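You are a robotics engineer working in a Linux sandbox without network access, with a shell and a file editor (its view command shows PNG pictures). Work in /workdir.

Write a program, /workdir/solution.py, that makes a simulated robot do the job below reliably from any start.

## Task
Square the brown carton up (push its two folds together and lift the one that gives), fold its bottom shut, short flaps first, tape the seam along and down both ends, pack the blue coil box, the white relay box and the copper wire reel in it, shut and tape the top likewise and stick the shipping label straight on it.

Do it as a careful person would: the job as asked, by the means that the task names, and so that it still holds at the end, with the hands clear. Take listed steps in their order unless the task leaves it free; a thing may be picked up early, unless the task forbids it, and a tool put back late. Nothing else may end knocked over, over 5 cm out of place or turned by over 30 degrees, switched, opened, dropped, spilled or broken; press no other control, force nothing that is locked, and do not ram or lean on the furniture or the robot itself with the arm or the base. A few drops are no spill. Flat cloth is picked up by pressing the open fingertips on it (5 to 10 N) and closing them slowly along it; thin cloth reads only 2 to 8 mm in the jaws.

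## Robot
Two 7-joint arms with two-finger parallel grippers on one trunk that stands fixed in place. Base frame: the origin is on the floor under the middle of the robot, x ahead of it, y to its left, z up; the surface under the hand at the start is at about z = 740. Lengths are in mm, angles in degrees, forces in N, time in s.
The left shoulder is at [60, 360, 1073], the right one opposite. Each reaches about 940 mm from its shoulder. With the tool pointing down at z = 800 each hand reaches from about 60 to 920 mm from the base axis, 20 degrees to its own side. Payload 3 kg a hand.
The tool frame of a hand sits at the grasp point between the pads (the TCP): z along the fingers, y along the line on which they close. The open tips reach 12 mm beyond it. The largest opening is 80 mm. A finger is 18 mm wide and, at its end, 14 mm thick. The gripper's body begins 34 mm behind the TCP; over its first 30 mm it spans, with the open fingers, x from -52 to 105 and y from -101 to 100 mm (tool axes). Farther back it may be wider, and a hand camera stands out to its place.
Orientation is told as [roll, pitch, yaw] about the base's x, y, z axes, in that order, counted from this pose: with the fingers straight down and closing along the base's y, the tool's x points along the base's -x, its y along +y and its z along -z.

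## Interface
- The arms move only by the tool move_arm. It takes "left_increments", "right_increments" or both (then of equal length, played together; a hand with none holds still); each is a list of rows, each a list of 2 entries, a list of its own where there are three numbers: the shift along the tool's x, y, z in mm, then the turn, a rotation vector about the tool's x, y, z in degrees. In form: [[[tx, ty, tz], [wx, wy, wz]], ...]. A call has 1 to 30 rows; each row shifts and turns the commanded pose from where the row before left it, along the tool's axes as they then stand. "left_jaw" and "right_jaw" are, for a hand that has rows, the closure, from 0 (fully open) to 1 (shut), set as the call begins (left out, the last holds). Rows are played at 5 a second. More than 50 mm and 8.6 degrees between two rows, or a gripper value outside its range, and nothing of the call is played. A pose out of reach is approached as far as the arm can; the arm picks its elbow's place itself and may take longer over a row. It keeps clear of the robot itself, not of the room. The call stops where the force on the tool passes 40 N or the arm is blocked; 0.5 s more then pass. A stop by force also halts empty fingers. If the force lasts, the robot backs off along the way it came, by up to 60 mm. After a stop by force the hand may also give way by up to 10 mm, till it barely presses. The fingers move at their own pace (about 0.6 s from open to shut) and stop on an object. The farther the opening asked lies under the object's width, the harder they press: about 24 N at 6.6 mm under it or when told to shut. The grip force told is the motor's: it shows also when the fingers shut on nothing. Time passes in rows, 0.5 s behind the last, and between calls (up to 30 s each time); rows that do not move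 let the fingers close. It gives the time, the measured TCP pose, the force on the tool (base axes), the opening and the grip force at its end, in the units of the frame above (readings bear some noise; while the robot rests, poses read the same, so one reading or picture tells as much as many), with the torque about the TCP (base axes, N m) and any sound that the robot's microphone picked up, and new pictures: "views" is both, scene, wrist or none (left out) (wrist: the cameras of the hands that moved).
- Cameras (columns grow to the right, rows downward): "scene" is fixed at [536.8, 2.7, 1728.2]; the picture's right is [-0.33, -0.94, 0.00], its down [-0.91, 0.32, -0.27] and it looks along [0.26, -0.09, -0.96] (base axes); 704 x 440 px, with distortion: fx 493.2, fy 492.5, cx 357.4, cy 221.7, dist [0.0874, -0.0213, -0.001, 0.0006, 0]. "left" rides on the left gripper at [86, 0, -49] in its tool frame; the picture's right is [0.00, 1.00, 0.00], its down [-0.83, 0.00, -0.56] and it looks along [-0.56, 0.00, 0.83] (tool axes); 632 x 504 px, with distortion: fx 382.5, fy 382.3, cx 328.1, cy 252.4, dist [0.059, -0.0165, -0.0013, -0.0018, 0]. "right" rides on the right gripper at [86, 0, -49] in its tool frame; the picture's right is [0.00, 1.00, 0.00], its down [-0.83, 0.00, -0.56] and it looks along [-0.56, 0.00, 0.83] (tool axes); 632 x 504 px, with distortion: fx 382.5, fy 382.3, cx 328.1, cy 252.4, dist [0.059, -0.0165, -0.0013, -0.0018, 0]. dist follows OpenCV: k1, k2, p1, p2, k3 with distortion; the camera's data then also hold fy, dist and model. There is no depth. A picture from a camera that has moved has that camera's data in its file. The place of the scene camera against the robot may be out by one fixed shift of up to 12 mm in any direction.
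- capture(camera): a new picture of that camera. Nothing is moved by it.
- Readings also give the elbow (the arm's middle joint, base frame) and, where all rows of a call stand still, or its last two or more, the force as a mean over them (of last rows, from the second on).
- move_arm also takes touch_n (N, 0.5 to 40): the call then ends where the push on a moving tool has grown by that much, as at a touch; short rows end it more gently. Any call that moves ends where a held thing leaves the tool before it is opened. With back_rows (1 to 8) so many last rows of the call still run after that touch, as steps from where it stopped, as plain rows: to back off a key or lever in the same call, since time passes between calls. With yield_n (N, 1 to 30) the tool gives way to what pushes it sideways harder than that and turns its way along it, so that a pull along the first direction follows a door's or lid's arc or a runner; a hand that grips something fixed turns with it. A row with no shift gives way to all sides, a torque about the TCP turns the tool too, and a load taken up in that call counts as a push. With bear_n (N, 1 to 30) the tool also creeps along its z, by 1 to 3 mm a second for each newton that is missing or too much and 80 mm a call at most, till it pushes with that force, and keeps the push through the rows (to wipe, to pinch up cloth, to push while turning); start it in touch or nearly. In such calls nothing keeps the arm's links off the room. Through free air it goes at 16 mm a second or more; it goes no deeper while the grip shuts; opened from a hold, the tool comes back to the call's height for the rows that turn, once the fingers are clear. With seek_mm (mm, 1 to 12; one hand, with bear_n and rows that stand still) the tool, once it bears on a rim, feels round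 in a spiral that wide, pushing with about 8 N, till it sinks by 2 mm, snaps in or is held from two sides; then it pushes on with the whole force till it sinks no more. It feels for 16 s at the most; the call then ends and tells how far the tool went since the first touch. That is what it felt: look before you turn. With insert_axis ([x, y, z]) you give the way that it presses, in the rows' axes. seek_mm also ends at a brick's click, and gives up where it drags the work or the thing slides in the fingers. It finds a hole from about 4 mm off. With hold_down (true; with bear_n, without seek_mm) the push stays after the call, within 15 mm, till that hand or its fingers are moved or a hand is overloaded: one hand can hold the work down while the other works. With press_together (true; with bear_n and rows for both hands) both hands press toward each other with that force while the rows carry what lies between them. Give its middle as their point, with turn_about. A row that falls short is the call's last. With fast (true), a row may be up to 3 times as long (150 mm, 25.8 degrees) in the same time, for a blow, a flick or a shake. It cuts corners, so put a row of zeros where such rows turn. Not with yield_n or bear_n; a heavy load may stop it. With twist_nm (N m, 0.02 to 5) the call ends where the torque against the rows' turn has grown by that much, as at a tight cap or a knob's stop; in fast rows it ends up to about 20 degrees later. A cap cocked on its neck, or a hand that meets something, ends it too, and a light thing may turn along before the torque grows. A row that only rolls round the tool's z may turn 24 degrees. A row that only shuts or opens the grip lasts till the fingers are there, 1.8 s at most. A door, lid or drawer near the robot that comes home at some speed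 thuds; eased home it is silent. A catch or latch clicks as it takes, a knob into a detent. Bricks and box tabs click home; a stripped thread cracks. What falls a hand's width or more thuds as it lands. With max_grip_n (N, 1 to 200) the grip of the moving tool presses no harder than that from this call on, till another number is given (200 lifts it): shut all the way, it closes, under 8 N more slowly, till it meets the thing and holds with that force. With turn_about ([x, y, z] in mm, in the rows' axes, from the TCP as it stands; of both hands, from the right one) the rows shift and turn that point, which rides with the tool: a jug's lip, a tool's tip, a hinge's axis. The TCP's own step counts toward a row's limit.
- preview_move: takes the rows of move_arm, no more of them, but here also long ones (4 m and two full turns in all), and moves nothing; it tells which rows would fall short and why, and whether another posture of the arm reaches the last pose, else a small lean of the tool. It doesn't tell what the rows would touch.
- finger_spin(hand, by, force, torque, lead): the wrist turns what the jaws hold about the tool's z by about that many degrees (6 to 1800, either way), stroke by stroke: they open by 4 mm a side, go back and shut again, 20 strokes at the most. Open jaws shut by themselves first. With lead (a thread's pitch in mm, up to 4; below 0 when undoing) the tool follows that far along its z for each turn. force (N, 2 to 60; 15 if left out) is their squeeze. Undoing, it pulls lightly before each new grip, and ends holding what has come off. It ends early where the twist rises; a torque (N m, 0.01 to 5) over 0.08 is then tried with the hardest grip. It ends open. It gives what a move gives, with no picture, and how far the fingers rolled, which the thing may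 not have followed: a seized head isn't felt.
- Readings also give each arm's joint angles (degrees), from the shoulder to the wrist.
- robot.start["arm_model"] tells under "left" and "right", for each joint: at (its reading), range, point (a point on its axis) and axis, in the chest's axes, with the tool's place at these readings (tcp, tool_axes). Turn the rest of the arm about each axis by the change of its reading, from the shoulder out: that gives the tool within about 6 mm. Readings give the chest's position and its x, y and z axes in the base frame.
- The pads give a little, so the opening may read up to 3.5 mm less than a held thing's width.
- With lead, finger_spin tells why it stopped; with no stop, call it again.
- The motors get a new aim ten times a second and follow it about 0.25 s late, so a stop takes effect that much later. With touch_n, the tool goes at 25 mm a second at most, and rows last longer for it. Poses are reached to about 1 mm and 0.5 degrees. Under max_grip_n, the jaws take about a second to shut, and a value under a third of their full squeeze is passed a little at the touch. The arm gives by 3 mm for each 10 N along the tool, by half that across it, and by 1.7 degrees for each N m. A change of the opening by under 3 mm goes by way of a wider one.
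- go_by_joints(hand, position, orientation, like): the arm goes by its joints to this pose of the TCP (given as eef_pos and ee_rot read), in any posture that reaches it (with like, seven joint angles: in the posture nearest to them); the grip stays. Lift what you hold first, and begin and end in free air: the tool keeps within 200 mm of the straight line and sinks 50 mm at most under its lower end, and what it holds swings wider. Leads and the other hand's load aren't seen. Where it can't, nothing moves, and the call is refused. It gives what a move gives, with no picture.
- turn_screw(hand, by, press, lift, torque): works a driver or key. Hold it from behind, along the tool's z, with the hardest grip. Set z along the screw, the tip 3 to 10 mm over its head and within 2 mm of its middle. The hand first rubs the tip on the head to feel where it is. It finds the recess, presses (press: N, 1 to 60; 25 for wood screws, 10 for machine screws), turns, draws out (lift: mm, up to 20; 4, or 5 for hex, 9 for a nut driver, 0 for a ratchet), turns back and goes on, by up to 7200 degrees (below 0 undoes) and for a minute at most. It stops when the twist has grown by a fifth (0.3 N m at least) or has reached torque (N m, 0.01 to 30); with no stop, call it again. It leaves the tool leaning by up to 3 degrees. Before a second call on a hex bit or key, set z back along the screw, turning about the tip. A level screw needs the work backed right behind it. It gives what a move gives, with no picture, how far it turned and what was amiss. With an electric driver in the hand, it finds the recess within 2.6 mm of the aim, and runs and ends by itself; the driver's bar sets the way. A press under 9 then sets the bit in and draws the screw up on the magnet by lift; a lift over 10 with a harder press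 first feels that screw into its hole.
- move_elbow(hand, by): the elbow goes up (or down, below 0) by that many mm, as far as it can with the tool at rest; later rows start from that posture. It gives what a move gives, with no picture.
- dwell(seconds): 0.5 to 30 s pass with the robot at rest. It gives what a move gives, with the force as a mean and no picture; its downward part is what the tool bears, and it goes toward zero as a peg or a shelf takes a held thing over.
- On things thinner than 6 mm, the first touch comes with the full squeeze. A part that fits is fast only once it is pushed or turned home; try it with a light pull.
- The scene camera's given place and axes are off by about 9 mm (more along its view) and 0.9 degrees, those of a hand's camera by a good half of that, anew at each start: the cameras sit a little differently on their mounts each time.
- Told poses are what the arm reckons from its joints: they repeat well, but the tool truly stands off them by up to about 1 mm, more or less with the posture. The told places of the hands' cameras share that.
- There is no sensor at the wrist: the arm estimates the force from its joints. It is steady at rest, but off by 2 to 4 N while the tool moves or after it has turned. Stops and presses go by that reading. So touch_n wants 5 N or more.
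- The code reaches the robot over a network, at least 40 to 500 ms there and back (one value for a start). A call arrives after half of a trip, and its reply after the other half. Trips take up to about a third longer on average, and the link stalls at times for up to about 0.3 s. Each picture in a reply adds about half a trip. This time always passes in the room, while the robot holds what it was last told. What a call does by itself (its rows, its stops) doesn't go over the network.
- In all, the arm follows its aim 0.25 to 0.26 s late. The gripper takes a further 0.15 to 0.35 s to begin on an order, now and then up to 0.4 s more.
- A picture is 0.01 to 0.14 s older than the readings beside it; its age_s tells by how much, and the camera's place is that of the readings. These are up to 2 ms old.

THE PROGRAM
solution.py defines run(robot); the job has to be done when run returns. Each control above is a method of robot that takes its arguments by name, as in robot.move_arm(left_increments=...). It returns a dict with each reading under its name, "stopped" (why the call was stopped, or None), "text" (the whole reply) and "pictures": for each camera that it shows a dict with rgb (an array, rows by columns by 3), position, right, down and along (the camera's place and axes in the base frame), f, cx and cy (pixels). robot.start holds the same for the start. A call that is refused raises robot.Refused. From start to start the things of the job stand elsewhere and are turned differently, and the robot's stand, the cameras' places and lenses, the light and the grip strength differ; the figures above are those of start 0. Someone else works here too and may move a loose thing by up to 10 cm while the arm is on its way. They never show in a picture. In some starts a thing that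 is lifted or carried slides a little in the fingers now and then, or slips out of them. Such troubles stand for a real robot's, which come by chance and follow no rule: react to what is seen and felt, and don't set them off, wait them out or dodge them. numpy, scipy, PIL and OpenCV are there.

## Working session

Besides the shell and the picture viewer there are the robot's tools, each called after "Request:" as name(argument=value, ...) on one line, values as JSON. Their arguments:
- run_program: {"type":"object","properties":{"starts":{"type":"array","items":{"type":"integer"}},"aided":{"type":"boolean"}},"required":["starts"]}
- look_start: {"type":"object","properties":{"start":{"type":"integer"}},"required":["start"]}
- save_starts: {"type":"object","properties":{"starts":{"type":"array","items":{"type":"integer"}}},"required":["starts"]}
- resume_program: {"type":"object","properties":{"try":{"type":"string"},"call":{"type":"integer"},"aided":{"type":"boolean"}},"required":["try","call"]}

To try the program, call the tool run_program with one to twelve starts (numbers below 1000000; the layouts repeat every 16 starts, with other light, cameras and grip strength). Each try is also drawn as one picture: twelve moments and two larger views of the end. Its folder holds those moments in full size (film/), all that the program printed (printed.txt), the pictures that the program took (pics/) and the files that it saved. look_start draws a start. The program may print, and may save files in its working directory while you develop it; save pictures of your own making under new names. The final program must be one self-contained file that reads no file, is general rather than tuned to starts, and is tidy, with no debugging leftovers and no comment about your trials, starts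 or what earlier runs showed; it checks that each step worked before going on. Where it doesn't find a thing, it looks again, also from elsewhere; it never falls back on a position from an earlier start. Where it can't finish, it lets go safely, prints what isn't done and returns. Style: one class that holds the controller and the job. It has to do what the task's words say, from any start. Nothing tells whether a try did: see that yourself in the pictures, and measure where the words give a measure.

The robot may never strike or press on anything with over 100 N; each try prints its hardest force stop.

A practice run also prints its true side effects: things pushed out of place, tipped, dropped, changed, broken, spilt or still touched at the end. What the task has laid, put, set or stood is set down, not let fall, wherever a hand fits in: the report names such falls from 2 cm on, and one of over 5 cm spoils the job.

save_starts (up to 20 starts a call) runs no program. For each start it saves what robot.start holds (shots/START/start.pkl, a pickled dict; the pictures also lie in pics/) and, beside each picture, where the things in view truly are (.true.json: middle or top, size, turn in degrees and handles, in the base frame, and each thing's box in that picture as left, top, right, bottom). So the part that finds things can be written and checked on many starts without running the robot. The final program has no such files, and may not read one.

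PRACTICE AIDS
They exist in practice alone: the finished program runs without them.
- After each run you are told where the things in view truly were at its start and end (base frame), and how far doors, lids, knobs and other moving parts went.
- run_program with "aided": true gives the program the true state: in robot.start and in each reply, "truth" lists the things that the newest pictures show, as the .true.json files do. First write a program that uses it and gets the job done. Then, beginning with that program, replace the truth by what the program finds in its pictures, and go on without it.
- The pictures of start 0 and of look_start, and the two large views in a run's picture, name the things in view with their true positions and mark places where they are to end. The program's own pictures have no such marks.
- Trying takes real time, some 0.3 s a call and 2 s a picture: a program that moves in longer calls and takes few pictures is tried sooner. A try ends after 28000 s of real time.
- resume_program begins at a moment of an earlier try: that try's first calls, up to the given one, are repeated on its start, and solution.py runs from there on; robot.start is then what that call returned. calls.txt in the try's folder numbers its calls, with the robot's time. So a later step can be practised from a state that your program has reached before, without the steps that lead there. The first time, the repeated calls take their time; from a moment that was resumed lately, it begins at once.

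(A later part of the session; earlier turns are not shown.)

View /workdir/pics/a.png

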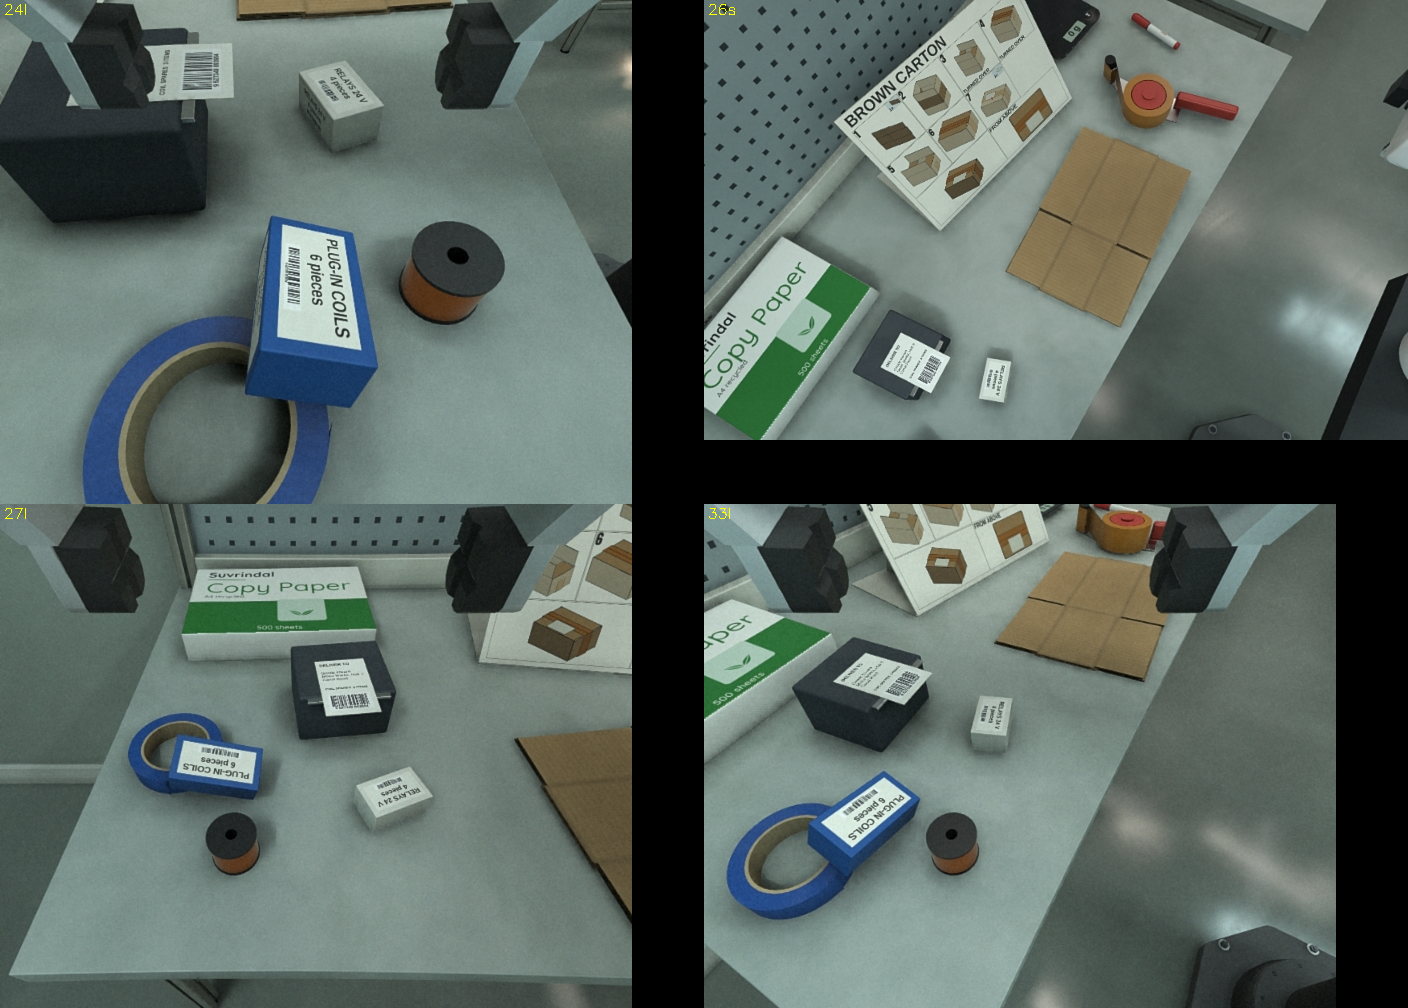

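```bash
cd /workdir && sed -n '/^ 1[4-9] \|^ 2[01] /p;/site/p' runs/080_start56/log.txt | cut -c1-130; sed -n '/^    def map_table/,$p' src/3_vision.py; grep "inhand blue\|FAILED pack the blue" -A1 runs/080_start56/log.txt | head; sed -n '/^22[4-9] \|^23[0-5] /p' runs/080_start56/log.txt | cut -c1-120
```

```text
      site [ 658. -185.    8.] room 20 spare 20 table (array([ 548., -860.]), array([1020.,  448.])) clutter 8
 14  63.9 make_room>arrange>shift>set_down l[637 247 888] e1.0 F[ 0  1 -1] w71.8  PIC
 15  65.1 make_room>arrange>shift>rise l[637 246 960] e0.9 F[ 1  1 -1] w71.8  
 16  67.8 make_room>arrange>shift>pick l[688 -14 889] e1.2 F[1 0 0] w73.5  PIC
 17  69.5 make_room>arrange>shift>pick l[688 -14 820] e0.9 F[1 0 0] w73.5  PIC
 18  72.2 make_room>arrange>shift>pick l[688 -15 774] e1.2 F[-1  0 -1] w73.5  
 19  74.1 make_room>arrange>shift>pick>grip l[688 -14 774] e0.7 F[-1  0 -1] w50.4  
 20  75.4 make_room>arrange>shift>set_down>rise l[688 -14 873] e1.4 F[ 0  1 -2] w50.4  
 21  79.1 make_room>arrange>shift>set_down l[750 299 799] e0.7 F[-2  0  0] w50.4  
      site [ 658. -185.    8.] room 20 spare 20 table (array([ 548., -860.]), array([1020.,  448.])) clutter 8
    def map_table(self, pictures):
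        """Find the table's near and left edges, and what stands on it besides the job's things."""
        grid = level_grid(vec(740, -100, TABLE), (70, 190), 4.0)
        samples = [self.sample(picture, grid) for picture in pictures]
        brightness = np.array([np.where(seen, colours[..., 2], np.nan) for colours, seen in samples])

        def edge(strips):
            step = ramp(strips[..., 2:] - strips[..., :-2], 0.05, 0.2)
            return (np.nansum(step, axis=(0, 1)) / (np.isfinite(step).sum(axis=(0, 1)) + 40)).argmax() + 1

        near = edge(brightness[:, :55, 80:290].transpose(0, 2, 1))
        left = -1 - edge(brightness[:, near:, :260:-1])
        self.table = grid[near, 0, :2], grid[-1, left, :2]
        scene, (colours, seen) = pictures[0], samples[0]
        known = np.zeros_like(scene.seen)
        for part in (*carton_plates(self.carton, "lying"),
                     *(placed(solid, self.places[name]) for name, form in self.forms.items() for solid in form.solids)):
            cv2.fillConvexPoly(known, cv2.convexHull(np.int32(self.project(scene, part)[0])), 1)
        known = cv2.remap(known, np.float32(self.project(scene, grid)[0]), None, cv2.INTER_NEAREST)
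        odd = (seen & (cv2.dilate(known, np.ones((7, 7))) == 0)
               & ((abs(colours[..., 0]) > 0.35) | (colours[..., 2] < -0.75)))
        count, regions = cv2.connectedComponents(
            cv2.morphologyEx(np.uint8(odd[near + 2:, :left - 1]), cv2.MORPH_OPEN, np.ones((3, 3))))
        self.clutter = [prism(grid[near + 2:, :left - 1][regions == k] + 35 * Z) for k in range(1, count)]

FAILED pack the blue coil box the blue coil box isn't seen
220 608.2 let_go>rise l[ 370  540 1050] e0.5 F[ 1 -1 -2] w79.4  
225 619.7 pack>open_out>align>view_carton l[ 607   81 1102] e0.7 F[0 0 0] w79.4 r[ 608 -322 1102] e1.3 F[1 0 0] w80.1  P
226 623.5 pack>park r[ 370 -540 1030] e0.7 F[ 1 -2  0] w80.1  PIC
227 629.4 pack>pick l[741 282 884] e0.7 F[ 0 -2 -2] w73.5  PIC
228 630.9 pack>pick l[739 307 818] e0.7 F[ 0 -4  0] w73.5  PIC
229 633.7 pack>pick l[734 324 776] e0.9 F[ 1  1 -1] w73.5  
230 635.8 pack>pick>grip l[734 324 776] e1.0 F[ 1  1 -1] w54.9  
231 637.6 pack>rise l[733 324 941] e1.3 F[ 1  0 -2] w54.9  
232 641.9 pack l[ 751 -105  827] e0.9 F[-1  1 -2] w54.6 LIM7=111  
233 643.8 pack l[ 751 -107  802] e5.6 F[0 0 6] w54.6  
234 646.5 pack>grip l[ 751 -107  802] e6.2 F[1 0 0] w73.8 LIM7=111  
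235 649.0 pack l[728 -93 941] e0.8 F[1 0 0] w73.8  PIC
```

```bash
cd /workdir && wc -l src/* && grep -n "def " src/3_vision.py src/4_plan.py src/5_job.py src/2_motion.py | awk -F: '{print $1":"$2":"$3}' | sed 's/src\///' | cut -c1-120
```

```text
   449 src/1_head.py
   148 src/2_motion.py
   465 src/3_vision.py
   240 src/4_plan.py
   675 src/5_job.py
     4 src/9_tail.py
  1981 total
3_vision.py:3:    def develop(self, camera, shot)
3_vision.py:26:    def hide_robot(self, picture)
3_vision.py:46:    def camera_pose(self, picture, mount=None)
3_vision.py:52:    def project(self, picture, points, mount=None)
3_vision.py:57:    def sample(self, picture, points, blur=0.0)
3_vision.py:64:    def top_view(self, picture, middle, half, cell)
3_vision.py:72:        def kernel(size)
3_vision.py:87:    def search(self, zones, margin, middle, span, yaws, pictures, cell, taken=())
3_vision.py:129:    def edges(self, picture, parts, feature, leeway)
3_vision.py:174:    def misfit(self, picture, parts, found, mount=None)
3_vision.py:181:    def refine(self, model, feature, guess, spread, pictures, leeways=(6, 3))
3_vision.py:193:            def residuals(state)
3_vision.py:203:    def spot(self, name, form, picture, near=None, span=125)
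3_vision.py:205:        def zones(place)
3_vision.py:208:        def model(place)
3_vision.py:211:        def closer_look(place, leeway=12)
3_vision.py:238:    def without_carton(self, picture)
3_vision.py:247:    def recognise(self, name, forms, pictures, least, *near)
3_vision.py:256:    def spot_carton(self, pictures, stance, guess, span=125, swing=15)
3_vision.py:258:        def model(state)
3_vision.py:261:        def zones(place)
3_vision.py:277:    def scan(self, stance, state, indices, angles, pictures)
3_vision.py:282:        def cover(index, angle)
3_vision.py:300:    def find_carton(self)
3_vision.py:321:    def view_carton(self)
3_vision.py:329:    def carton_now(self)
3_vision.py:334:    def gun_seat(self)
3_vision.py:338:        def model(state)
3_vision.py:349:    def tape_cover(self, start, along, length, normal)
3_vision.py:364:    def contents(self)
3_vision.py:370:    def find(self, name, least=0.5)
3_vision.py:388:    def survey(self)
3_vision.py:410:    def calibrate(self, pictures)
3_vision.py:424:            def residuals(x)
3_vision.py:441:    def map_table(self, pictures)
3_vision.py:447:        def edge(strips)
4_plan.py:3:    def solids(self, *names)
4_plan.py:6:    def obstacles(self, *but)
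4_plan.py:10:    def carton_solid(self, state=None, stance=None)
4_plan.py:14:    def tumble_room(self, tumble, start, end)
4_plan.py:21:    def opening_room(self, site)
4_plan.py:33:    def working_room(self)
4_plan.py:40:    def choose_site(self)
4_plan.py:44:        def cost(site)
4_plan.py:53:    def grasp_pose(self, name, place, grasp)
4_plan.py:59:    def grasp_room(self, name, place, grasp, obstacles)
4_plan.py:66:    def grasps(self, name, place, ways, obstacles)
4_plan.py:81:    def packing_obstacles(self, name)
4_plan.py:87:    def packing_grasps(self, name, place, obstacles=None)
4_plan.py:91:    def moving_grasps(self, name, place, obstacles, hands=HANDS)
4_plan.py:97:    def free_room(self, name, places, obstacles)
4_plan.py:103:    def settled(self, name, place, keep_free, later, margin=0)
4_plan.py:111:    def plan_shift(self, name, keep_free, anchor, to_pack, beyond=-60)
4_plan.py:130:        def for_good(spot)
4_plan.py:133:        def for_now(spot)
4_plan.py:149:    def nudging(self, place, hand, lean, roll, press)
4_plan.py:155:    def plan_nudge(self, name)
4_plan.py:171:    def plan_topple(self, start, obstacles)
4_plan.py:173:        def cost(side)
4_plan.py:184:    def plan_return(self)
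4_plan.py:206:    def plan_move(self, names, keep_free, anchor, to_pack)
4_plan.py:220:    def plan_moves(self, goods, keep_free)
5_job.py:3:    def look_again(self, name, hand, tolerance=15)
5_job.py:16:    def pick(self, name, grasp, looks)
5_job.py:20:        def backed(distance)
5_job.py:38:    def set_down(self, hand, pose, lift)
5_job.py:49:    def shift(self, name, spot, grasp, setting)
5_job.py:67:    def drag(self, hand, start, end, opening, press)
5_job.py:77:    def nudge(self, name, spot, way)
5_job.py:90:    def topple(self, name, hand, stroke)
5_job.py:95:    def arrange(self, goods, keep_free)
5_job.py:106:    def let_go(self)
5_job.py:126:    def make_room(self)
5_job.py:132:    def drag_carton(self, start, end, height)
5_job.py:137:    def square_up(self)
5_job.py:154:    def squeeze(self, yaw)
5_job.py:158:    def pop_open(self, site)
5_job.py:160:        def left(press)
5_job.py:186:    def overfold(self, site, angle)
5_job.py:205:    def tumble(self, tumble, start, end, stance, state)
5_job.py:207:        def both(*pairs)
5_job.py:210:        def at(progress, lift, press)
5_job.py:233:    def stand_up(self)
5_job.py:241:    def turn_over(self)
5_job.py:254:    def hinges(self)
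5_job.py:261:    def align(self)
5_job.py:269:            def pose(progress, radius=58)
5_job.py:285:    def splay(self, left_flap, right_flap)
5_job.py:296:            def at(hand, angle, radius=58, gap=0)
5_job.py:310:    def open_out(self)
5_job.py:316:    def fold_short_flaps(self)
5_job.py:320:        def both(angles, gap=0.0, up=0.0)
5_job.py:327:        def paths(*pairs)
5_job.py:339:    def on_short_flaps(self, up, lean=3.0)
5_job.py:344:    def fold_right_flap(self, holding=False)
5_job.py:353:        def at(angle, gap=0.0)
5_job.py:361:    def astride_seam(self, angle, gap=0.0, up=0.0)
5_job.py:371:    def shut(self)
5_job.py:399:    def top(self)
5_job.py:403:    def beyond_far_end(self)
5_job.py:408:    def take_gun(self)
5_job.py:417:    def put_gun_back(self)
5_job.py:426:    def turn_face_up(self, name, spot, grasp, setting)
5_job.py:431:        def at(forward, up, lean)
5_job.py:446:    def fetch_gun(self)
5_job.py:461:    def roll_tape(self)
5_job.py:467:        def at(*point)
5_job.py:471:        def roll(*points, sound="rip")
5_job.py:475:        def lay_tail(along, slope, pitch, first, *heights)
5_job.py:506:    def taped(self)
5_job.py:520:    def seal(self)
5_job.py:537:    def pack(self, name)
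5_job.py:573:    def pinching(self, place, back=0.0, up=0.0)
5_job.py:578:    def take_label(self)
5_job.py:580:        def room(shift)
5_job.py:604:    def stick_label(self)
5_job.py:613:        def laying(angle, up, back=0.0)
5_job.py:616:        def dabbing(along, up)
5_job.py:634:    def labelled(self)
5_job.py:639:        def model(place)
5_job.py:649:    def steps(self)
5_job.py:660:    def attempt(self, title, step)
5_job.py:670:    def run(self)
2_motion.py:7:    def __init__(self, robot)
2_motion.py:29:    def pose(self, hand)
2_motion.py:33:    def force(self, hand)
2_motion.py:36:    def opening(self, hand)
2_motion.py:39:    def call(self, control, **arguments)
2_motion.py:53:    def move(self, left=None, right=None, step=40, degrees=8, rest=0, jaws=None, views=None,
2_motion.py:94:    def travel(self, left=None, right=None, **options)
2_motion.py:113:    def grip(self, hand, opening)
2_motion.py:118:    def rise(self, *hands, height=960)
2_motion.py:123:    def park(self, *hands)
2_motion.py:128:    def lookout(self, hand)
2_motion.py:132:    def unwind(self, *hands)
```

```bash
cd /workdir && sed -n 1,128p src/3_vision.py && sed -n 364,465p src/3_vision.py
```

```text
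    # ------------------------------------------------------------ pictures

    def develop(self, camera, shot):
        """An undistorted picture as warmth, redness and brightness against the table's grey."""
        lens = np.array([[shot["f"], 0, shot["cx"]], [0, shot.get("fy", shot["f"]), shot["cy"]],
                         [0, 0, 1]])
        height, width = np.shape(shot["rgb"])[:2]
        maps = cv2.initUndistortRectifyMap(lens, vec(*shot.get("dist", [0] * 5)), None, lens,
                                           (width, height), cv2.CV_32FC1)
        rgb = cv2.remap(np.float32(shot["rgb"]), *maps, cv2.INTER_LINEAR)
        red, green, blue = cv2.split(np.log(cv2.GaussianBlur(rgb, (0, 0), 0.6) + 10))
        seen = np.uint8((maps[0] > 2) & (maps[0] < width - 3) & (maps[1] > 2) & (maps[1] < height - 3))
        picture = SimpleNamespace(
            camera=camera, lens=lens, seen=seen, eye=vec(*shot["position"]),
            axes=np.array([shot["right"], shot["down"], shot["along"]], float),
            colours=cv2.merge([red - blue, red - green, green]))
        self.hide_robot(picture)
        if camera not in self.grey:
            bench = block((600, 900), (-450, 300), (TABLE,), 10)
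            colours, visible = self.sample(picture, bench[None])
            colours = colours[visible & (abs(colours[..., 0] + 0.05) < 0.25)]
            self.grey[camera] = np.median(colours[colours[:, 2] > np.percentile(colours[:, 2], 25)], axis=0)
        picture.colours -= self.grey[camera]
        return picture

    def hide_robot(self, picture):
        """Mark what the robot's own hands and arms cover as unseen."""
        ball = np.array([unit(vec(*v)) for v in product((-1, 0, 1), repeat=3) if any(v)])
        for hand in HANDS:
            position, rotation = self.pose(hand)
            parts = [position + part @ rotation.T for part in hand_parts(self.opening(hand))]
            if hand == picture.camera:
                parts = parts[:4]
            else:
                joints = [position - 120 * rotation[:, 2], position - 220 * rotation[:, 2],
                          vec(*self.readings[hand + "_elbow"])]
                parts += [np.vstack([a + radius * ball, b + radius * ball])
                          for a, b, radius in zip(joints, joints[1:], (60, 105))]
            for part in parts:
                pixels, depth = self.project(picture, part)
                if (depth > 15).sum() > 2:
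                    hull = cv2.convexHull(np.int32(pixels[depth > 15]))
                    cv2.fillConvexPoly(picture.seen, hull, 0)
                    cv2.polylines(picture.seen, [hull], True, 0, 30 if hand == picture.camera else 10)

    def camera_pose(self, picture, mount=None):
        """The camera's place and axes, with the error of its mount taken out."""
        mount = self.mounts[picture.camera] if mount is None else mount
        return (picture.eye + mount[:3] @ picture.axes,
                cv2.Rodrigues(np.radians(mount[3:]))[0] @ picture.axes)

    def project(self, picture, points, mount=None):
        eye, view = self.camera_pose(picture, mount)
        rays = (points - eye) @ (picture.lens @ view).T
        return rays[..., :2] / np.maximum(rays[..., 2:], 1), rays[..., 2]

    def sample(self, picture, points, blur=0.0):
        """The colours at a grid of points, and whether each of them is in sight."""
        pixels = np.float32(self.project(picture, points)[0])
        colours = cv2.GaussianBlur(picture.colours, (0, 0), blur) if blur > 0.6 else picture.colours
        return (cv2.remap(colours, pixels, None, cv2.INTER_LINEAR),
                cv2.remap(picture.seen, pixels, None, cv2.INTER_NEAREST) > 0)

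    def top_view(self, picture, middle, half, cell):
        """The picture on a level grid round a point: its tones, and which cells are seen."""
        scale = picture.lens[0, 0] / np.linalg.norm(middle - picture.eye)
        colours, seen = self.sample(picture, level_grid(middle, half, cell), 0.45 * cell * scale)
        warmth, redness, brightness = cv2.split(colours)
        plain = ramp(abs(warmth), 0.4, 0.2)
        brightness -= np.clip(np.percentile(np.append(brightness[seen & (plain > 0.9)], 0), 62), -0.6, 0.3)

        def kernel(size):
            return cv2.getStructuringElement(cv2.MORPH_ELLIPSE, (int(size / cell) | 1,) * 2)

        blank = cv2.morphologyEx(brightness, cv2.MORPH_CLOSE, kernel(16))
        raised = blank - cv2.morphologyEx(blank, cv2.MORPH_OPEN, kernel(56))
        dark = plain * ramp(brightness, -0.3, -0.55)
        light = plain * ramp(blank, -0.45, -0.2)
        tones = {"card": ramp(warmth, 0.15, 0.4), "red": ramp(redness, 0.55, 0.8),
                 "blue": ramp(warmth, -0.2, -0.5), "dark": dark, "light": light,
                 "white": light * ramp(raised, 0.02, 0.12), "any": np.ones_like(dark),
                 "table": plain * ramp(blank, -0.7, -0.45) * ramp(raised, 0.2, 0.06),
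                 "print": plain * ramp(cv2.blur(blank - brightness, (5, 5)), 0.03, 0.12)}
        tones.update({"not " + name: 1 - tone for name, tone in tones.items()})
        return tones, np.float32(seen)

    def search(self, zones, margin, middle, span, yaws, pictures, cell, taken=()):
        """The place near the middle where a painted shape best fits the pictures, and its score.

        `zones(place)` gives the shape as a list of (tone, convex parts). It can't stand
        within the obstacles that are `taken`.
        """
        corners = np.vstack([part for _, parts in zones(vec(*middle, 0)) for part in parts])
        level = vec(*middle, np.median(corners[:, 2]))
        radius = int((np.linalg.norm(corners - level, axis=1).max() * 1.15 + 14) / cell)
        shifts = np.int32(np.broadcast_to(span, 2) / cell)
        views = [self.top_view(picture, level, shifts + radius, cell) for picture in pictures]
        free = distances(level_grid(vec(*middle, TABLE), shifts, cell), taken) > 12
        best = (0.0, vec(*middle, yaws[0]))
        if any(sum((tones[tone] * seen).sum() for tones, seen in views) * cell ** 2 < 100
               for tone, _ in zones(best[1])):
            return best
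        for yaw in yaws:
            shape = zones(vec(*middle, yaw))
            names = [margin] + [tone for tone, _ in shape]
            match, sight = np.zeros((2, len(names), *(2 * shifts + 1)), np.float32)
            for picture, (tones, seen) in zip(pictures, views):
                eye = self.camera_pose(picture)[0]
                canvas = np.zeros((2 * radius + 1,) * 2, np.uint8)
                for index, (_, parts) in enumerate(shape, 2):
                    for part in parts:
                        flat = eye + (part - eye) * (eye[2] - level[2]) / (eye[2] - part[:, 2:])
                        hull = np.int32(((flat - level)[:, 1::-1] / cell + radius) * 16)
                        cv2.fillConvexPoly(canvas, cv2.convexHull(hull), index, shift=4)
                distance = cv2.distanceTransform(np.uint8(canvas == 0), cv2.DIST_L2, 3)
                canvas[(distance > 0) & (distance * cell < 14)] = 1
                for index, name in enumerate(names):
                    zone = np.float32(canvas == index + 1)
                    zone /= max(zone.sum(), 1)
                    match[index] += cv2.matchTemplate(tones[name] * seen, zone, cv2.TM_CCORR)
                    sight[index] += cv2.matchTemplate(seen, zone, cv2.TM_CCORR)
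            match, sight = (layers[np.array(names) != "any"] for layers in (match, sight))
            score = np.prod((match + 0.01) / (sight + 0.03), axis=0) * (sight.min(axis=0) > 0.45) * free
            peak = np.unravel_index(score.argmax(), score.shape)
            if score[peak] > best[0]:
                best = (float(score[peak]), vec(*(middle + (peak - shifts) * cell), yaw))
        return best

    def contents(self):
        """How many square mm of the open carton's floor the hands' cameras see covered."""
        grid = placed(block((-104, 104), (-68, 68), (35,), 4), self.carton_now())
        samples = [self.sample(self.pictures[hand], grid[None]) for hand in HANDS]
        return 16 * np.mean([(seen & (colours[..., 0] < 0.2)).sum() for colours, seen in samples])

    def find(self, name, least=0.5):
        """Find a thing anywhere on the table: from above, then from several sides, then in other forms."""
        hands = [hand for hand in HANDS if hand not in self.held and self.aim[hand][0][2] > 950]
        if "scene" not in self.pictures or any(abs(self.aim[hand][0][1]) < 500 for hand in hands):
            self.park(*hands)
        pictures, likely = [self.pictures["scene"]], FORMS[name][:1 + (name == GUN)]
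        found = self.recognise(name, likely, pictures, 0.75)
        for hand, y, heading in (("left", 200, 0), ("right", -480, 0), ("right", -200, 0),
                                 ("left", 320, -60), ("right", -560, 50)):
            if not found and hand in hands:
                self.travel(**{hand: (vec(570, y, 1080), leaning(-axes(heading)[0], 6))}, jaws={hand: 80},
                            views="wrist")
                pictures.append(self.pictures[hand])
                found = self.recognise(name, likely, pictures[-1:], 0.75)
                self.park(hand)
        if not found and not self.recognise(name, FORMS[name], pictures, least):
            raise RuntimeError(f"the {name} isn't seen")

    def survey(self):
        """Find everything, and calibrate all cameras on what they see in common."""
        self.park(*HANDS)
        scene = self.pictures["scene"]
        flat = vec(720, -150, 0, 2, 0, 0, 0, 0)
        self.carton = self.spot_carton([scene], "lying", flat, 300, 45).place
        if self.spot_carton([scene], "lying", self.carton, 30, 5).share < 0.5:
            raise RuntimeError("the flat carton isn't seen")
        self.carton[3] = flat[3]
        for name in (LABEL, GUN, *GOODS):
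            self.find(name)
        pictures = [scene]
        middle = np.clip(self.carton[1] - 75, -330, -130)
        for left, right in (((560, middle + 340, 0), (560, middle, 0)),
                            ((660, middle + 330, -75), (690, middle - 190, 75)),
                            ((560, middle + 480, -30), (620, middle + 100, -40))):
            self.travel(*[(vec(x, y, 1000), leaning(-axes(heading)[0], 0))
                          for x, y, heading in (left, right)], views="wrist")
            pictures += self.pictures.values()
        self.calibrate(pictures)
        self.map_table(pictures)

    def calibrate(self, pictures):
        """Solve for the errors of the camera mounts together with the places of all things."""
        for span in (45, 9):
            names, sights = ["carton", *FORMS], []
            for picture, (index, name) in product(pictures, enumerate(names)):
                sight = (self.spot(name, self.forms[name], picture, self.places[name], span) if index
                         else self.spot_carton([picture], "lying", self.carton, span, 0))
                if sight and sight.finds and sight.share > 0.5:
                    start = self.places[name] if index else self.carton
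                    period = self.forms[name].period if index else 360
                    flip = wrap(start[2], sight.place[2], period) - start[2]
                    sights.append((picture, index, sight, vec(*start[:2], start[2] + flip, *start[3:])))
            cameras = list(self.mounts)

            def residuals(x):
                mounts, shifts = dict(zip(cameras, x[:18].reshape(3, 6))), x[18:].reshape(-1, 3)
                return np.concatenate([
                    self.misfit(picture, sight.model(start + np.pad(shifts[index], (0, len(start) - 3))),
                                sight.finds[0][1], mounts[picture.camera])
                    for picture, index, sight, start in sights])

            spread = np.concatenate([[8, 8, 10, .6, .6, .6], [3, 3, 4, .35, .35, .35] * 2,
                                     *[[50, 50, 1e-3 if name == REEL else 10] for name in names]])
            x = np.concatenate([*self.mounts.values(), np.zeros(3 * len(names))])
            for noise in (20, 3, 0.8):
                x = solve(residuals, x, 0 * x, spread, noise)
            self.mounts = dict(zip(cameras, x[:18].reshape(3, 6)))
            self.carton[:3] += x[18:21]
            for name, shift in zip(FORMS, x[21:].reshape(-1, 3)):
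                self.places[name] = self.places[name] + shift

    def map_table(self, pictures):
        """Find the table's near and left edges, and what stands on it besides the job's things."""
        grid = level_grid(vec(740, -100, TABLE), (70, 190), 4.0)
        samples = [self.sample(picture, grid) for picture in pictures]
        brightness = np.array([np.where(seen, colours[..., 2], np.nan) for colours, seen in samples])

        def edge(strips):
            step = ramp(strips[..., 2:] - strips[..., :-2], 0.05, 0.2)
            return (np.nansum(step, axis=(0, 1)) / (np.isfinite(step).sum(axis=(0, 1)) + 40)).argmax() + 1

        near = edge(brightness[:, :55, 80:290].transpose(0, 2, 1))
        left = -1 - edge(brightness[:, near:, :260:-1])
        self.table = grid[near, 0, :2], grid[-1, left, :2]
        scene, (colours, seen) = pictures[0], samples[0]
        known = np.zeros_like(scene.seen)
        for part in (*carton_plates(self.carton, "lying"),
                     *(placed(solid, self.places[name]) for name, form in self.forms.items() for solid in form.solids)):
            cv2.fillConvexPoly(known, cv2.convexHull(np.int32(self.project(scene, part)[0])), 1)
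        known = cv2.remap(known, np.float32(self.project(scene, grid)[0]), None, cv2.INTER_NEAREST)
        odd = (seen & (cv2.dilate(known, np.ones((7, 7))) == 0)
               & ((abs(colours[..., 0]) > 0.35) | (colours[..., 2] < -0.75)))
        count, regions = cv2.connectedComponents(
            cv2.morphologyEx(np.uint8(odd[near + 2:, :left - 1]), cv2.MORPH_OPEN, np.ones((3, 3))))
        self.clutter = [prism(grid[near + 2:, :left - 1][regions == k] + 35 * Z) for k in range(1, count)]
```

```bash
cd /workdir && sed -n 1,148p src/4_plan.py && sed -n 184,240p src/4_plan.py && sed -n 1,131p src/5_job.py
```

```text
    # ------------------------------------------------------------ planning

    def solids(self, *names):
        return [prism(placed(solid, self.places[name])) for name in names for solid in self.forms[name].solids]

    def obstacles(self, *but):
        """All that stands on the table, except the carton and the things named."""
        return self.clutter + self.solids(*(name for name in self.places if name not in but))

    def carton_solid(self, state=None, stance=None):
        state = self.carton if state is None else state
        return prism(carton_plates(state, stance or self.stance).reshape(-1, 3))

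    def tumble_room(self, tumble, start, end):
        """The points that the hands sweep in a turn of the carton, and their spare reach."""
        pairs = [tumbling(tumble, start, end, progress, 0, press)
                 for progress, press in ((0, -18), (0.5, 0), (1, -18))]
        spare = min(spare_reach(hand, pose) for pair in pairs for hand, pose in zip(HANDS, pair))
        return hand_points([pose for pair in pairs for pose in pair], 44), spare

    def opening_room(self, site):
        """The points that carton and hands sweep from here until it stands, and the spare reach."""
        flat = block((-128, 128), (-262, 112), (0,), 20)
        overfolded = block((-128, 128), (0,), (0, 106), 20) @ np.array([X, Y, Y + Z]) + 112 * Y
        left = [at_left_fold(site, 0, 12, 1), at_left_fold(site, 24, 20, 8), at_left_fold(site, 24, 45, 12)]
        right = [at_right_fold(site, 0, -12, 6), astride_fold(site, 133, 0)]
        hands, spare = self.tumble_room(STAND_UP, site, standing_place(site))
        points = [placed(flat, self.carton[:3] + (site - self.carton[:3]) * k) for k in (0.25, 0.5, 0.75, 1)]
        points += [placed(overfolded, site), hand_points(left + right, 56), hands]
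        return np.vstack(points), min(spare, *(spare_reach("left", pose) for pose in left),
                                      *(spare_reach("right", pose) for pose in right))

    def working_room(self):
        """The points that carton and hands sweep low over the table once it stands."""
        footprints = [placed(disc(radius, 0), place) for radius in (50, 100, 145)
                      for place in (WORK, TURNING, standing_place(self.site))]
        return np.vstack([*footprints, *(self.tumble_room(tumble, TURNING, TURNING)[0]
                                         for tumble in (ONTO_END, ONTO_BOTTOM))])

    def choose_site(self):
        """Where to open the carton: in reach, clear of what stays, and with few goods in the way."""
        fixed, goods = self.obstacles(*GOODS), [self.solids(name) for name in GOODS]

        def cost(site):
            points, spare = self.opening_room(site)
            return (30 * max(0, 20 - clearance(points[points[:, 2] < TABLE + 60], fixed))
                    + 30 * max(0, 20 - spare) + 60 * sum(clearance(points, good) < 15 for good in goods)
                    + abs(site - vec(680, -150, 5)) @ vec(0.8, 0.2, 2))

        sites = product(np.arange(self.table[0][0] + 70, 711, 20), range(-260, 1, 15), (0, 8, 16))
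        return min((vec(*site) for site in sites), key=cost)

    def grasp_pose(self, name, place, grasp):
        form = self.forms[name]
        ahead = axes(wrap(place[2], grasp.heading, min(form.period, 180)))[0]
        middle = placed(vec(form.grip, 0, form.size[2] - grasp.depth), place)
        return at_tip(middle + ahead * grasp.shift, leaning(-ahead, grasp.lean))

    def grasp_room(self, name, place, grasp, obstacles):
        """The room that a hand has on its way to a grasp; negative if it can't get there."""
        pose = self.grasp_pose(name, place, grasp)
        poses = [pose, shifted(pose, -50 * pose[1][:, 2]), shifted(pose, -HOVER * pose[1][:, 2]),
                 shifted(pose, 60 * Z)]
        return hand_room(grasp.hand, poses, grasp.opening, obstacles)

    def grasps(self, name, place, ways, obstacles):
        """The possible grasps of these ways (hand, lean, shift, depth), the best first."""
        headings = place[2] + np.arange(0, 360, np.clip(self.forms[name].period, 15, 180))
        itself = [prism(placed(solid, place)) for solid in self.forms[name].solids]
        rated = []
        for (hand, lean, shift, depth), heading in product(ways, headings):
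            grasp = SimpleNamespace(hand=hand, lean=lean, shift=shift, depth=depth, heading=heading,
                                    opening=self.forms[name].size[1] + 22)
            room = self.grasp_room(name, place, grasp, obstacles)
            pose = self.grasp_pose(name, place, grasp)
            if room > 4 and clearance(pose[0] + np.vstack(hand_parts(80, 18)[4:]) @ pose[1].T, itself) > 2:
                rated.append((min(room, 15) - abs(lean) / 3 - abs(wrist_roll(hand, pose) + 45) / 30
                              - 10 * (hand == "right"), grasp))
        return [grasp for _, grasp in sorted(rated, key=lambda pair: -pair[0])]

    def packing_obstacles(self, name):
        """What will stand round a good when its turn comes to be packed."""
        open_carton = (self.carton_solid() if self.stance == "upright"
                       else self.carton_solid(vec(*WORK, 90, -62, -62, -62, -62), "upright"))
        return self.obstacles(*GOODS[:GOODS.index(name) + 1]) + [open_carton]

    def packing_grasps(self, name, place, obstacles=None):
        return self.grasps(name, place, [("left", *PACKING[name][:3])],
                           obstacles or self.packing_obstacles(name))

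    def moving_grasps(self, name, place, obstacles, hands=HANDS):
        near_end = (self.forms[name].size[0] / 2 - 20) * (name != REEL)
        ways = [(hand, lean, shift, 14) for hand in (["right"] if name == GUN else hands)
                for lean, shift in ((0, 0), (-15, 0), (-30, 0), (-35, near_end), (-50, 1.25 * near_end))]
        return self.grasps(name, place, ways, obstacles)

    def free_room(self, name, places, obstacles):
        """How far a thing at each of these places keeps from all else; negative if at the table's edge."""
        points = np.array([placed(self.forms[name].footprint, place) for place in places])
        inside = np.minimum(points[..., :2] - self.table[0], self.table[1] - points[..., :2]).min(axis=2)
        return np.minimum(distances(points, obstacles), 10 * (inside - 16)).min(axis=1)

    def settled(self, name, place, keep_free, later, margin=0):
        """Whether a good stands out of the way on the left; given what stands `later`, fit to pack."""
        if clearance(keep_free, [prism(placed(self.forms[name].solids[0], place))]) < 12 + margin:
            return False
        return place[1] > 60 if later is None else any(
            self.grasp_room(name, place, grasp, later) > 3 + margin
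            for grasp in self.packing_grasps(name, place, later))

    def plan_shift(self, name, keep_free, anchor, to_pack, beyond=-60):
        """A spot, and the grasps here and there, that bring a good on toward packing, or None.

        The spot is out of the way, fit for packing if that is asked, and as near to the anchor as can be;
        or else it is one where the left hand can take over.
        """
        start, thing = self.places[name], self.forms[name]
        obstacles, later = self.obstacles(name) + [self.carton_solid()], self.packing_obstacles(name)
        grasps = self.moving_grasps(name, start, obstacles)
        kinds = [next(grasp for grasp in grasps if (grasp.hand, grasp.lean) == kind)
                 for kind in dict.fromkeys((grasp.hand, grasp.lean) for grasp in grasps)]
        if not grasps:
            return None
        spots = [vec(*spot) for spot in product(range(600, 860, 15), np.arange(beyond, 400, 15),
                                                range(0, thing.period, 30))]
        spots.sort(key=lambda spot: np.linalg.norm(spot[:2] - anchor)
                   + abs(wrap(spot[2] - start[2], 0, thing.period)) / 6)
        rooms = self.free_room(name, spots, obstacles) if spots else []

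        def for_good(spot):
            return self.settled(name, spot, keep_free, later if to_pack else None, 6)

        def for_now(spot):
            return (all(grasp.hand == "right" for grasp in grasps)
                    and self.moving_grasps(name, spot, obstacles, ["left"]))

        for suits, options, (least, most) in product(
                (for_good, for_now), (kinds[:2], kinds[2:]), ((30, np.inf), (14, 30))):
            for spot in (spot for spot, room in zip(spots, rooms)
                         if options and least < room <= most and suits(spot)):
                turns = spot[2] + np.arange(0, 360, max(thing.period, 15))
                for grasp in options:
                    for heading in sorted(turns, key=lambda heading: abs(wrap(heading - grasp.heading))):
                        setting = SimpleNamespace(**{**vars(grasp), "heading": heading})
                        if self.grasp_room(name, spot, setting, obstacles) > 9:
                            return spot, grasp, setting
        return None

    def plan_return(self):
        """The next move that brings the gun, face up, toward its own place."""
        start, obstacles = self.places[GUN], self.obstacles(GUN) + [self.carton_solid()]
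        if self.forms[GUN].facing:
            return self.topple, *self.plan_topple(start, obstacles)
        grasps = self.moving_grasps(GUN, start, obstacles)
        if not grasps and (plan := self.plan_nudge(GUN)):
            return self.nudge, *plan
        face_down = self.forms[GUN].grip != 0
        for offset in product((0, -40), (0, 50, 100), (0, -15, -30, -45)):
            spot = self.gun_home + offset
            if clearance(placed(FORMS[GUN][0].footprint, spot), obstacles) < 10 * any(offset):
                continue
            for grasp in grasps:
                setting = SimpleNamespace(**vars(grasp))
                setting.heading += spot[2] - start[2] + 180 * face_down
                setting.lean *= not face_down
                if (self.grasp_room(GUN, spot, setting, obstacles) > 4
                        and wrist_roll("right", self.grasp_pose(GUN, spot, setting)) > -182):
                    return self.turn_face_up if face_down else self.shift, spot, grasp, setting
        raise RuntimeError("the gun can't be gripped where it lies")

    def plan_move(self, names, keep_free, anchor, to_pack):
        """The next move for one of these goods, or for another one in their way; or None."""
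        names = sorted(names, key=lambda name: np.linalg.norm(self.places[name][:2] - anchor))
        for name in names:
            if plan := self.plan_shift(name, keep_free, anchor, name in to_pack):
                return self.shift, name, *plan
        for name in names:
            if plan := self.plan_nudge(name):
                return self.nudge, name, *plan
        for name in (name for name in GOODS if name in self.places and name not in names):
            if plan := self.plan_shift(name, keep_free, anchor, name in to_pack, self.places[name][1] + 25):
                return self.shift, name, *plan
        return None

    def plan_moves(self, goods, keep_free):
        """The shortest sequence found that settles these goods; if need be, only the first fit to pack."""
        real, best = self.places, None
        for to_pack, anchor in product((goods, goods[:1]), ((660, 270), (600, 400), (780, 220), (600, 200))):
            self.places, moves = dict(real), []
            while len(moves) < (4 + 4 * (len(to_pack) == 1) if best is None else len(best) - 1) + 1:
                names = [name for name in goods if not self.settled(
                    name, self.places[name], keep_free, self.packing_obstacles(name) if name in to_pack else None)]
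                move = names and self.plan_move(names, keep_free, anchor, to_pack)
                if not move:
                    best = best if names else moves
                    break
                moves.append(move)
                self.places[move[1]] = move[2]
            if best is not None and (len(best) < 3 or anchor == (600, 200)):
                break
        self.places = real
        if best is None:
            raise RuntimeError("there is no room to arrange the goods")
        return best

    # ------------------------------------------------------------ handling loose things

    def look_again(self, name, hand, tolerance=15):
        """Update a thing's place from the hand's newest picture; it must still be about there."""
        form, before = self.forms[name], self.places[name]
        forms = [form] if form is FORMS[name][0] else FORMS[name]
        if not self.recognise(name, forms, [self.pictures[hand]], 0.4, before, 40):
            self.rise(hand, height=1000)
            self.find(name)
            raise RuntimeError(f"the {name} isn't where it was")
        shift = self.places[name] - before
        if (self.forms[name].size != form.size or np.linalg.norm(shift[:2]) > tolerance
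                or abs(wrap(shift[2], 0, form.period)) > 10):
            raise RuntimeError(f"the {name} has moved")

    def pick(self, name, grasp, looks):
        """Go to a thing, looking at it so many times on the way, and grip it."""
        hand, width = grasp.hand, self.forms[name].size[1]

        def backed(distance):
            pose = self.grasp_pose(name, self.places[name], grasp)
            return shifted(pose, -distance * pose[1][:, 2])

        self.travel(**{hand: [shifted(backed(HOVER), 70 * Z), backed(HOVER)]}, jaws={hand: grasp.opening},
                    views="wrist" if looks else None)
        if looks:
            self.look_again(name, hand)
        self.move(**{hand: backed(45)}, step=25, views="wrist" if looks > 1 else None)
        if looks > 1:
            self.look_again(name, hand, 6)
        if self.move(**{hand: backed(0)}, step=10, touch=12):
            raise RuntimeError(f"the fingers met something above the {name}")
        if abs(self.grip(hand, 0) - width + 1) > 5:
            self.grip(hand, grasp.opening)
            raise RuntimeError(f"the {name} isn't well in the jaws")
        self.held[hand] = SimpleNamespace(name=name, pose=backed(0), opening=grasp.opening, width=width)

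    def set_down(self, hand, pose, lift):
        """Carry what the hand holds to a pose, lower it till it stands, and let go."""
        held = self.held[hand]
        above = shifted(pose, lift * Z)
        self.rise(hand, height=above[0][2])
        self.travel(**{hand: [above, shifted(pose, 25 * Z)]}, step=30, degrees=7)
        self.move(**{hand: pose}, step=6, touch=8)
        self.grip(hand, held.opening)
        del self.held[hand]
        self.move(**{hand: shifted(self.aim[hand], -HOVER * pose[1][:, 2])}, views="wrist")

    def shift(self, name, spot, grasp, setting):
        """Move a loose thing to another place on the table."""
        hand = grasp.hand
        other = "left" if hand == "right" else "right"
        if abs(self.aim[other][0][1]) < 500:
            self.park(other)
        self.pick(name, grasp, 2 * (name in GOODS))
        start, end = self.aim[hand], self.grasp_pose(name, spot, setting)
        way = np.vstack([disc(120, 0) * k + start[0] + (end[0] - start[0]) * share
                         for k in (0.3, 0.65, 1) for share in np.linspace(0, 1, 12)])
        obstacles = self.obstacles(name) + [self.carton_solid()]
        lift = next((lift for lift in (45, 60, 100) if clearance(way + (lift - 30) * Z, obstacles) > 8), 200)
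        self.set_down(hand, end, lift)
        self.places[name] = spot
        if name in GOODS:
            self.look_again(name, hand)
        self.rise(hand)

    def drag(self, hand, start, end, opening, press):
        """Press the fingertips on a thing, by so many mm, and slide it along the table."""
        self.travel(**{hand: [shifted(start, 130 * Z - 30 * start[1][:, 2]), shifted(start, 25 * Z)]},
                    jaws={hand: opening})
        self.move(**{hand: shifted(start, -press * Z)}, step=8, rest=1)
        if self.pose(hand)[0][2] > start[0][2] + 8:
            raise RuntimeError("the fingers met something too soon")
        self.move(**{hand: shifted(end, -press * Z)}, step=12, degrees=3, rest=1)
        self.move(**{hand: [shifted(end, 30 * Z), shifted(end, 130 * Z - 30 * end[1][:, 2])]})

    def nudge(self, name, spot, way):
        """Slide a thing that can't be gripped where it lies."""
        hand = way[0]
        self.park("left" if hand == "right" else "right")
        if name in GOODS:
            pose = self.nudging(self.places[name], *way)
            self.travel(**{hand: shifted(pose, 60 * Z - HOVER * pose[1][:, 2])}, jaws={hand: 80}, views="wrist")
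            self.look_again(name, hand)
        self.drag(hand, *(self.nudging(place, *way) for place in (self.places[name], spot)), 4, 4)
        self.places[name] = spot
        self.rise(hand)
        self.find(name)

    def topple(self, name, hand, stroke):
        """Push over a thing that stands on edge."""
        self.drag(hand, *stroke, 4, 0)
        self.rise(hand)

    def arrange(self, goods, keep_free):
        """Move goods about until these are out of the way and stand fit for packing."""
        for _ in range(4):
            for action, name, spot, *way in self.plan_moves(goods, keep_free):
                action(name, spot, *way)
                if np.linalg.norm(self.places[name][:2] - spot[:2]) > 8:
                    break
            else:
                return
        raise RuntimeError("the goods are still in the way")

    def let_go(self):
        """Put back what the hands still hold, but for the sticky label, and take them up and away."""
        for hand in HANDS:
            held = self.held.get(hand)
            try:
                if held and self.opening(hand) < held.width / 2:
                    del self.held[hand]
                elif held and held.name == GUN:
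                    self.put_gun_back()
                elif held and held.name in GOODS:
                    self.set_down(hand, held.pose, 180)
                if hand not in self.held and self.opening(hand) < 10:
                    self.grip(hand, 40)
                self.rise(hand, height=max(1000, self.aim[hand][0][2] + 20))
            except RuntimeError as trouble:
                print(f"Taking the {hand} hand away: {trouble}")
        self.unwind(*(hand for hand in HANDS if hand not in self.held and self.aim[hand][0][2] > 990))

    # ------------------------------------------------------------ erecting the carton

    def make_room(self):
        """Choose where to open the carton, and move the goods that are in the way."""
        self.site = self.choose_site()
        keep_free = np.vstack([self.opening_room(self.site)[0], self.working_room()])
        self.arrange(GOODS, keep_free[keep_free[:, 2] < TABLE + 65])
```

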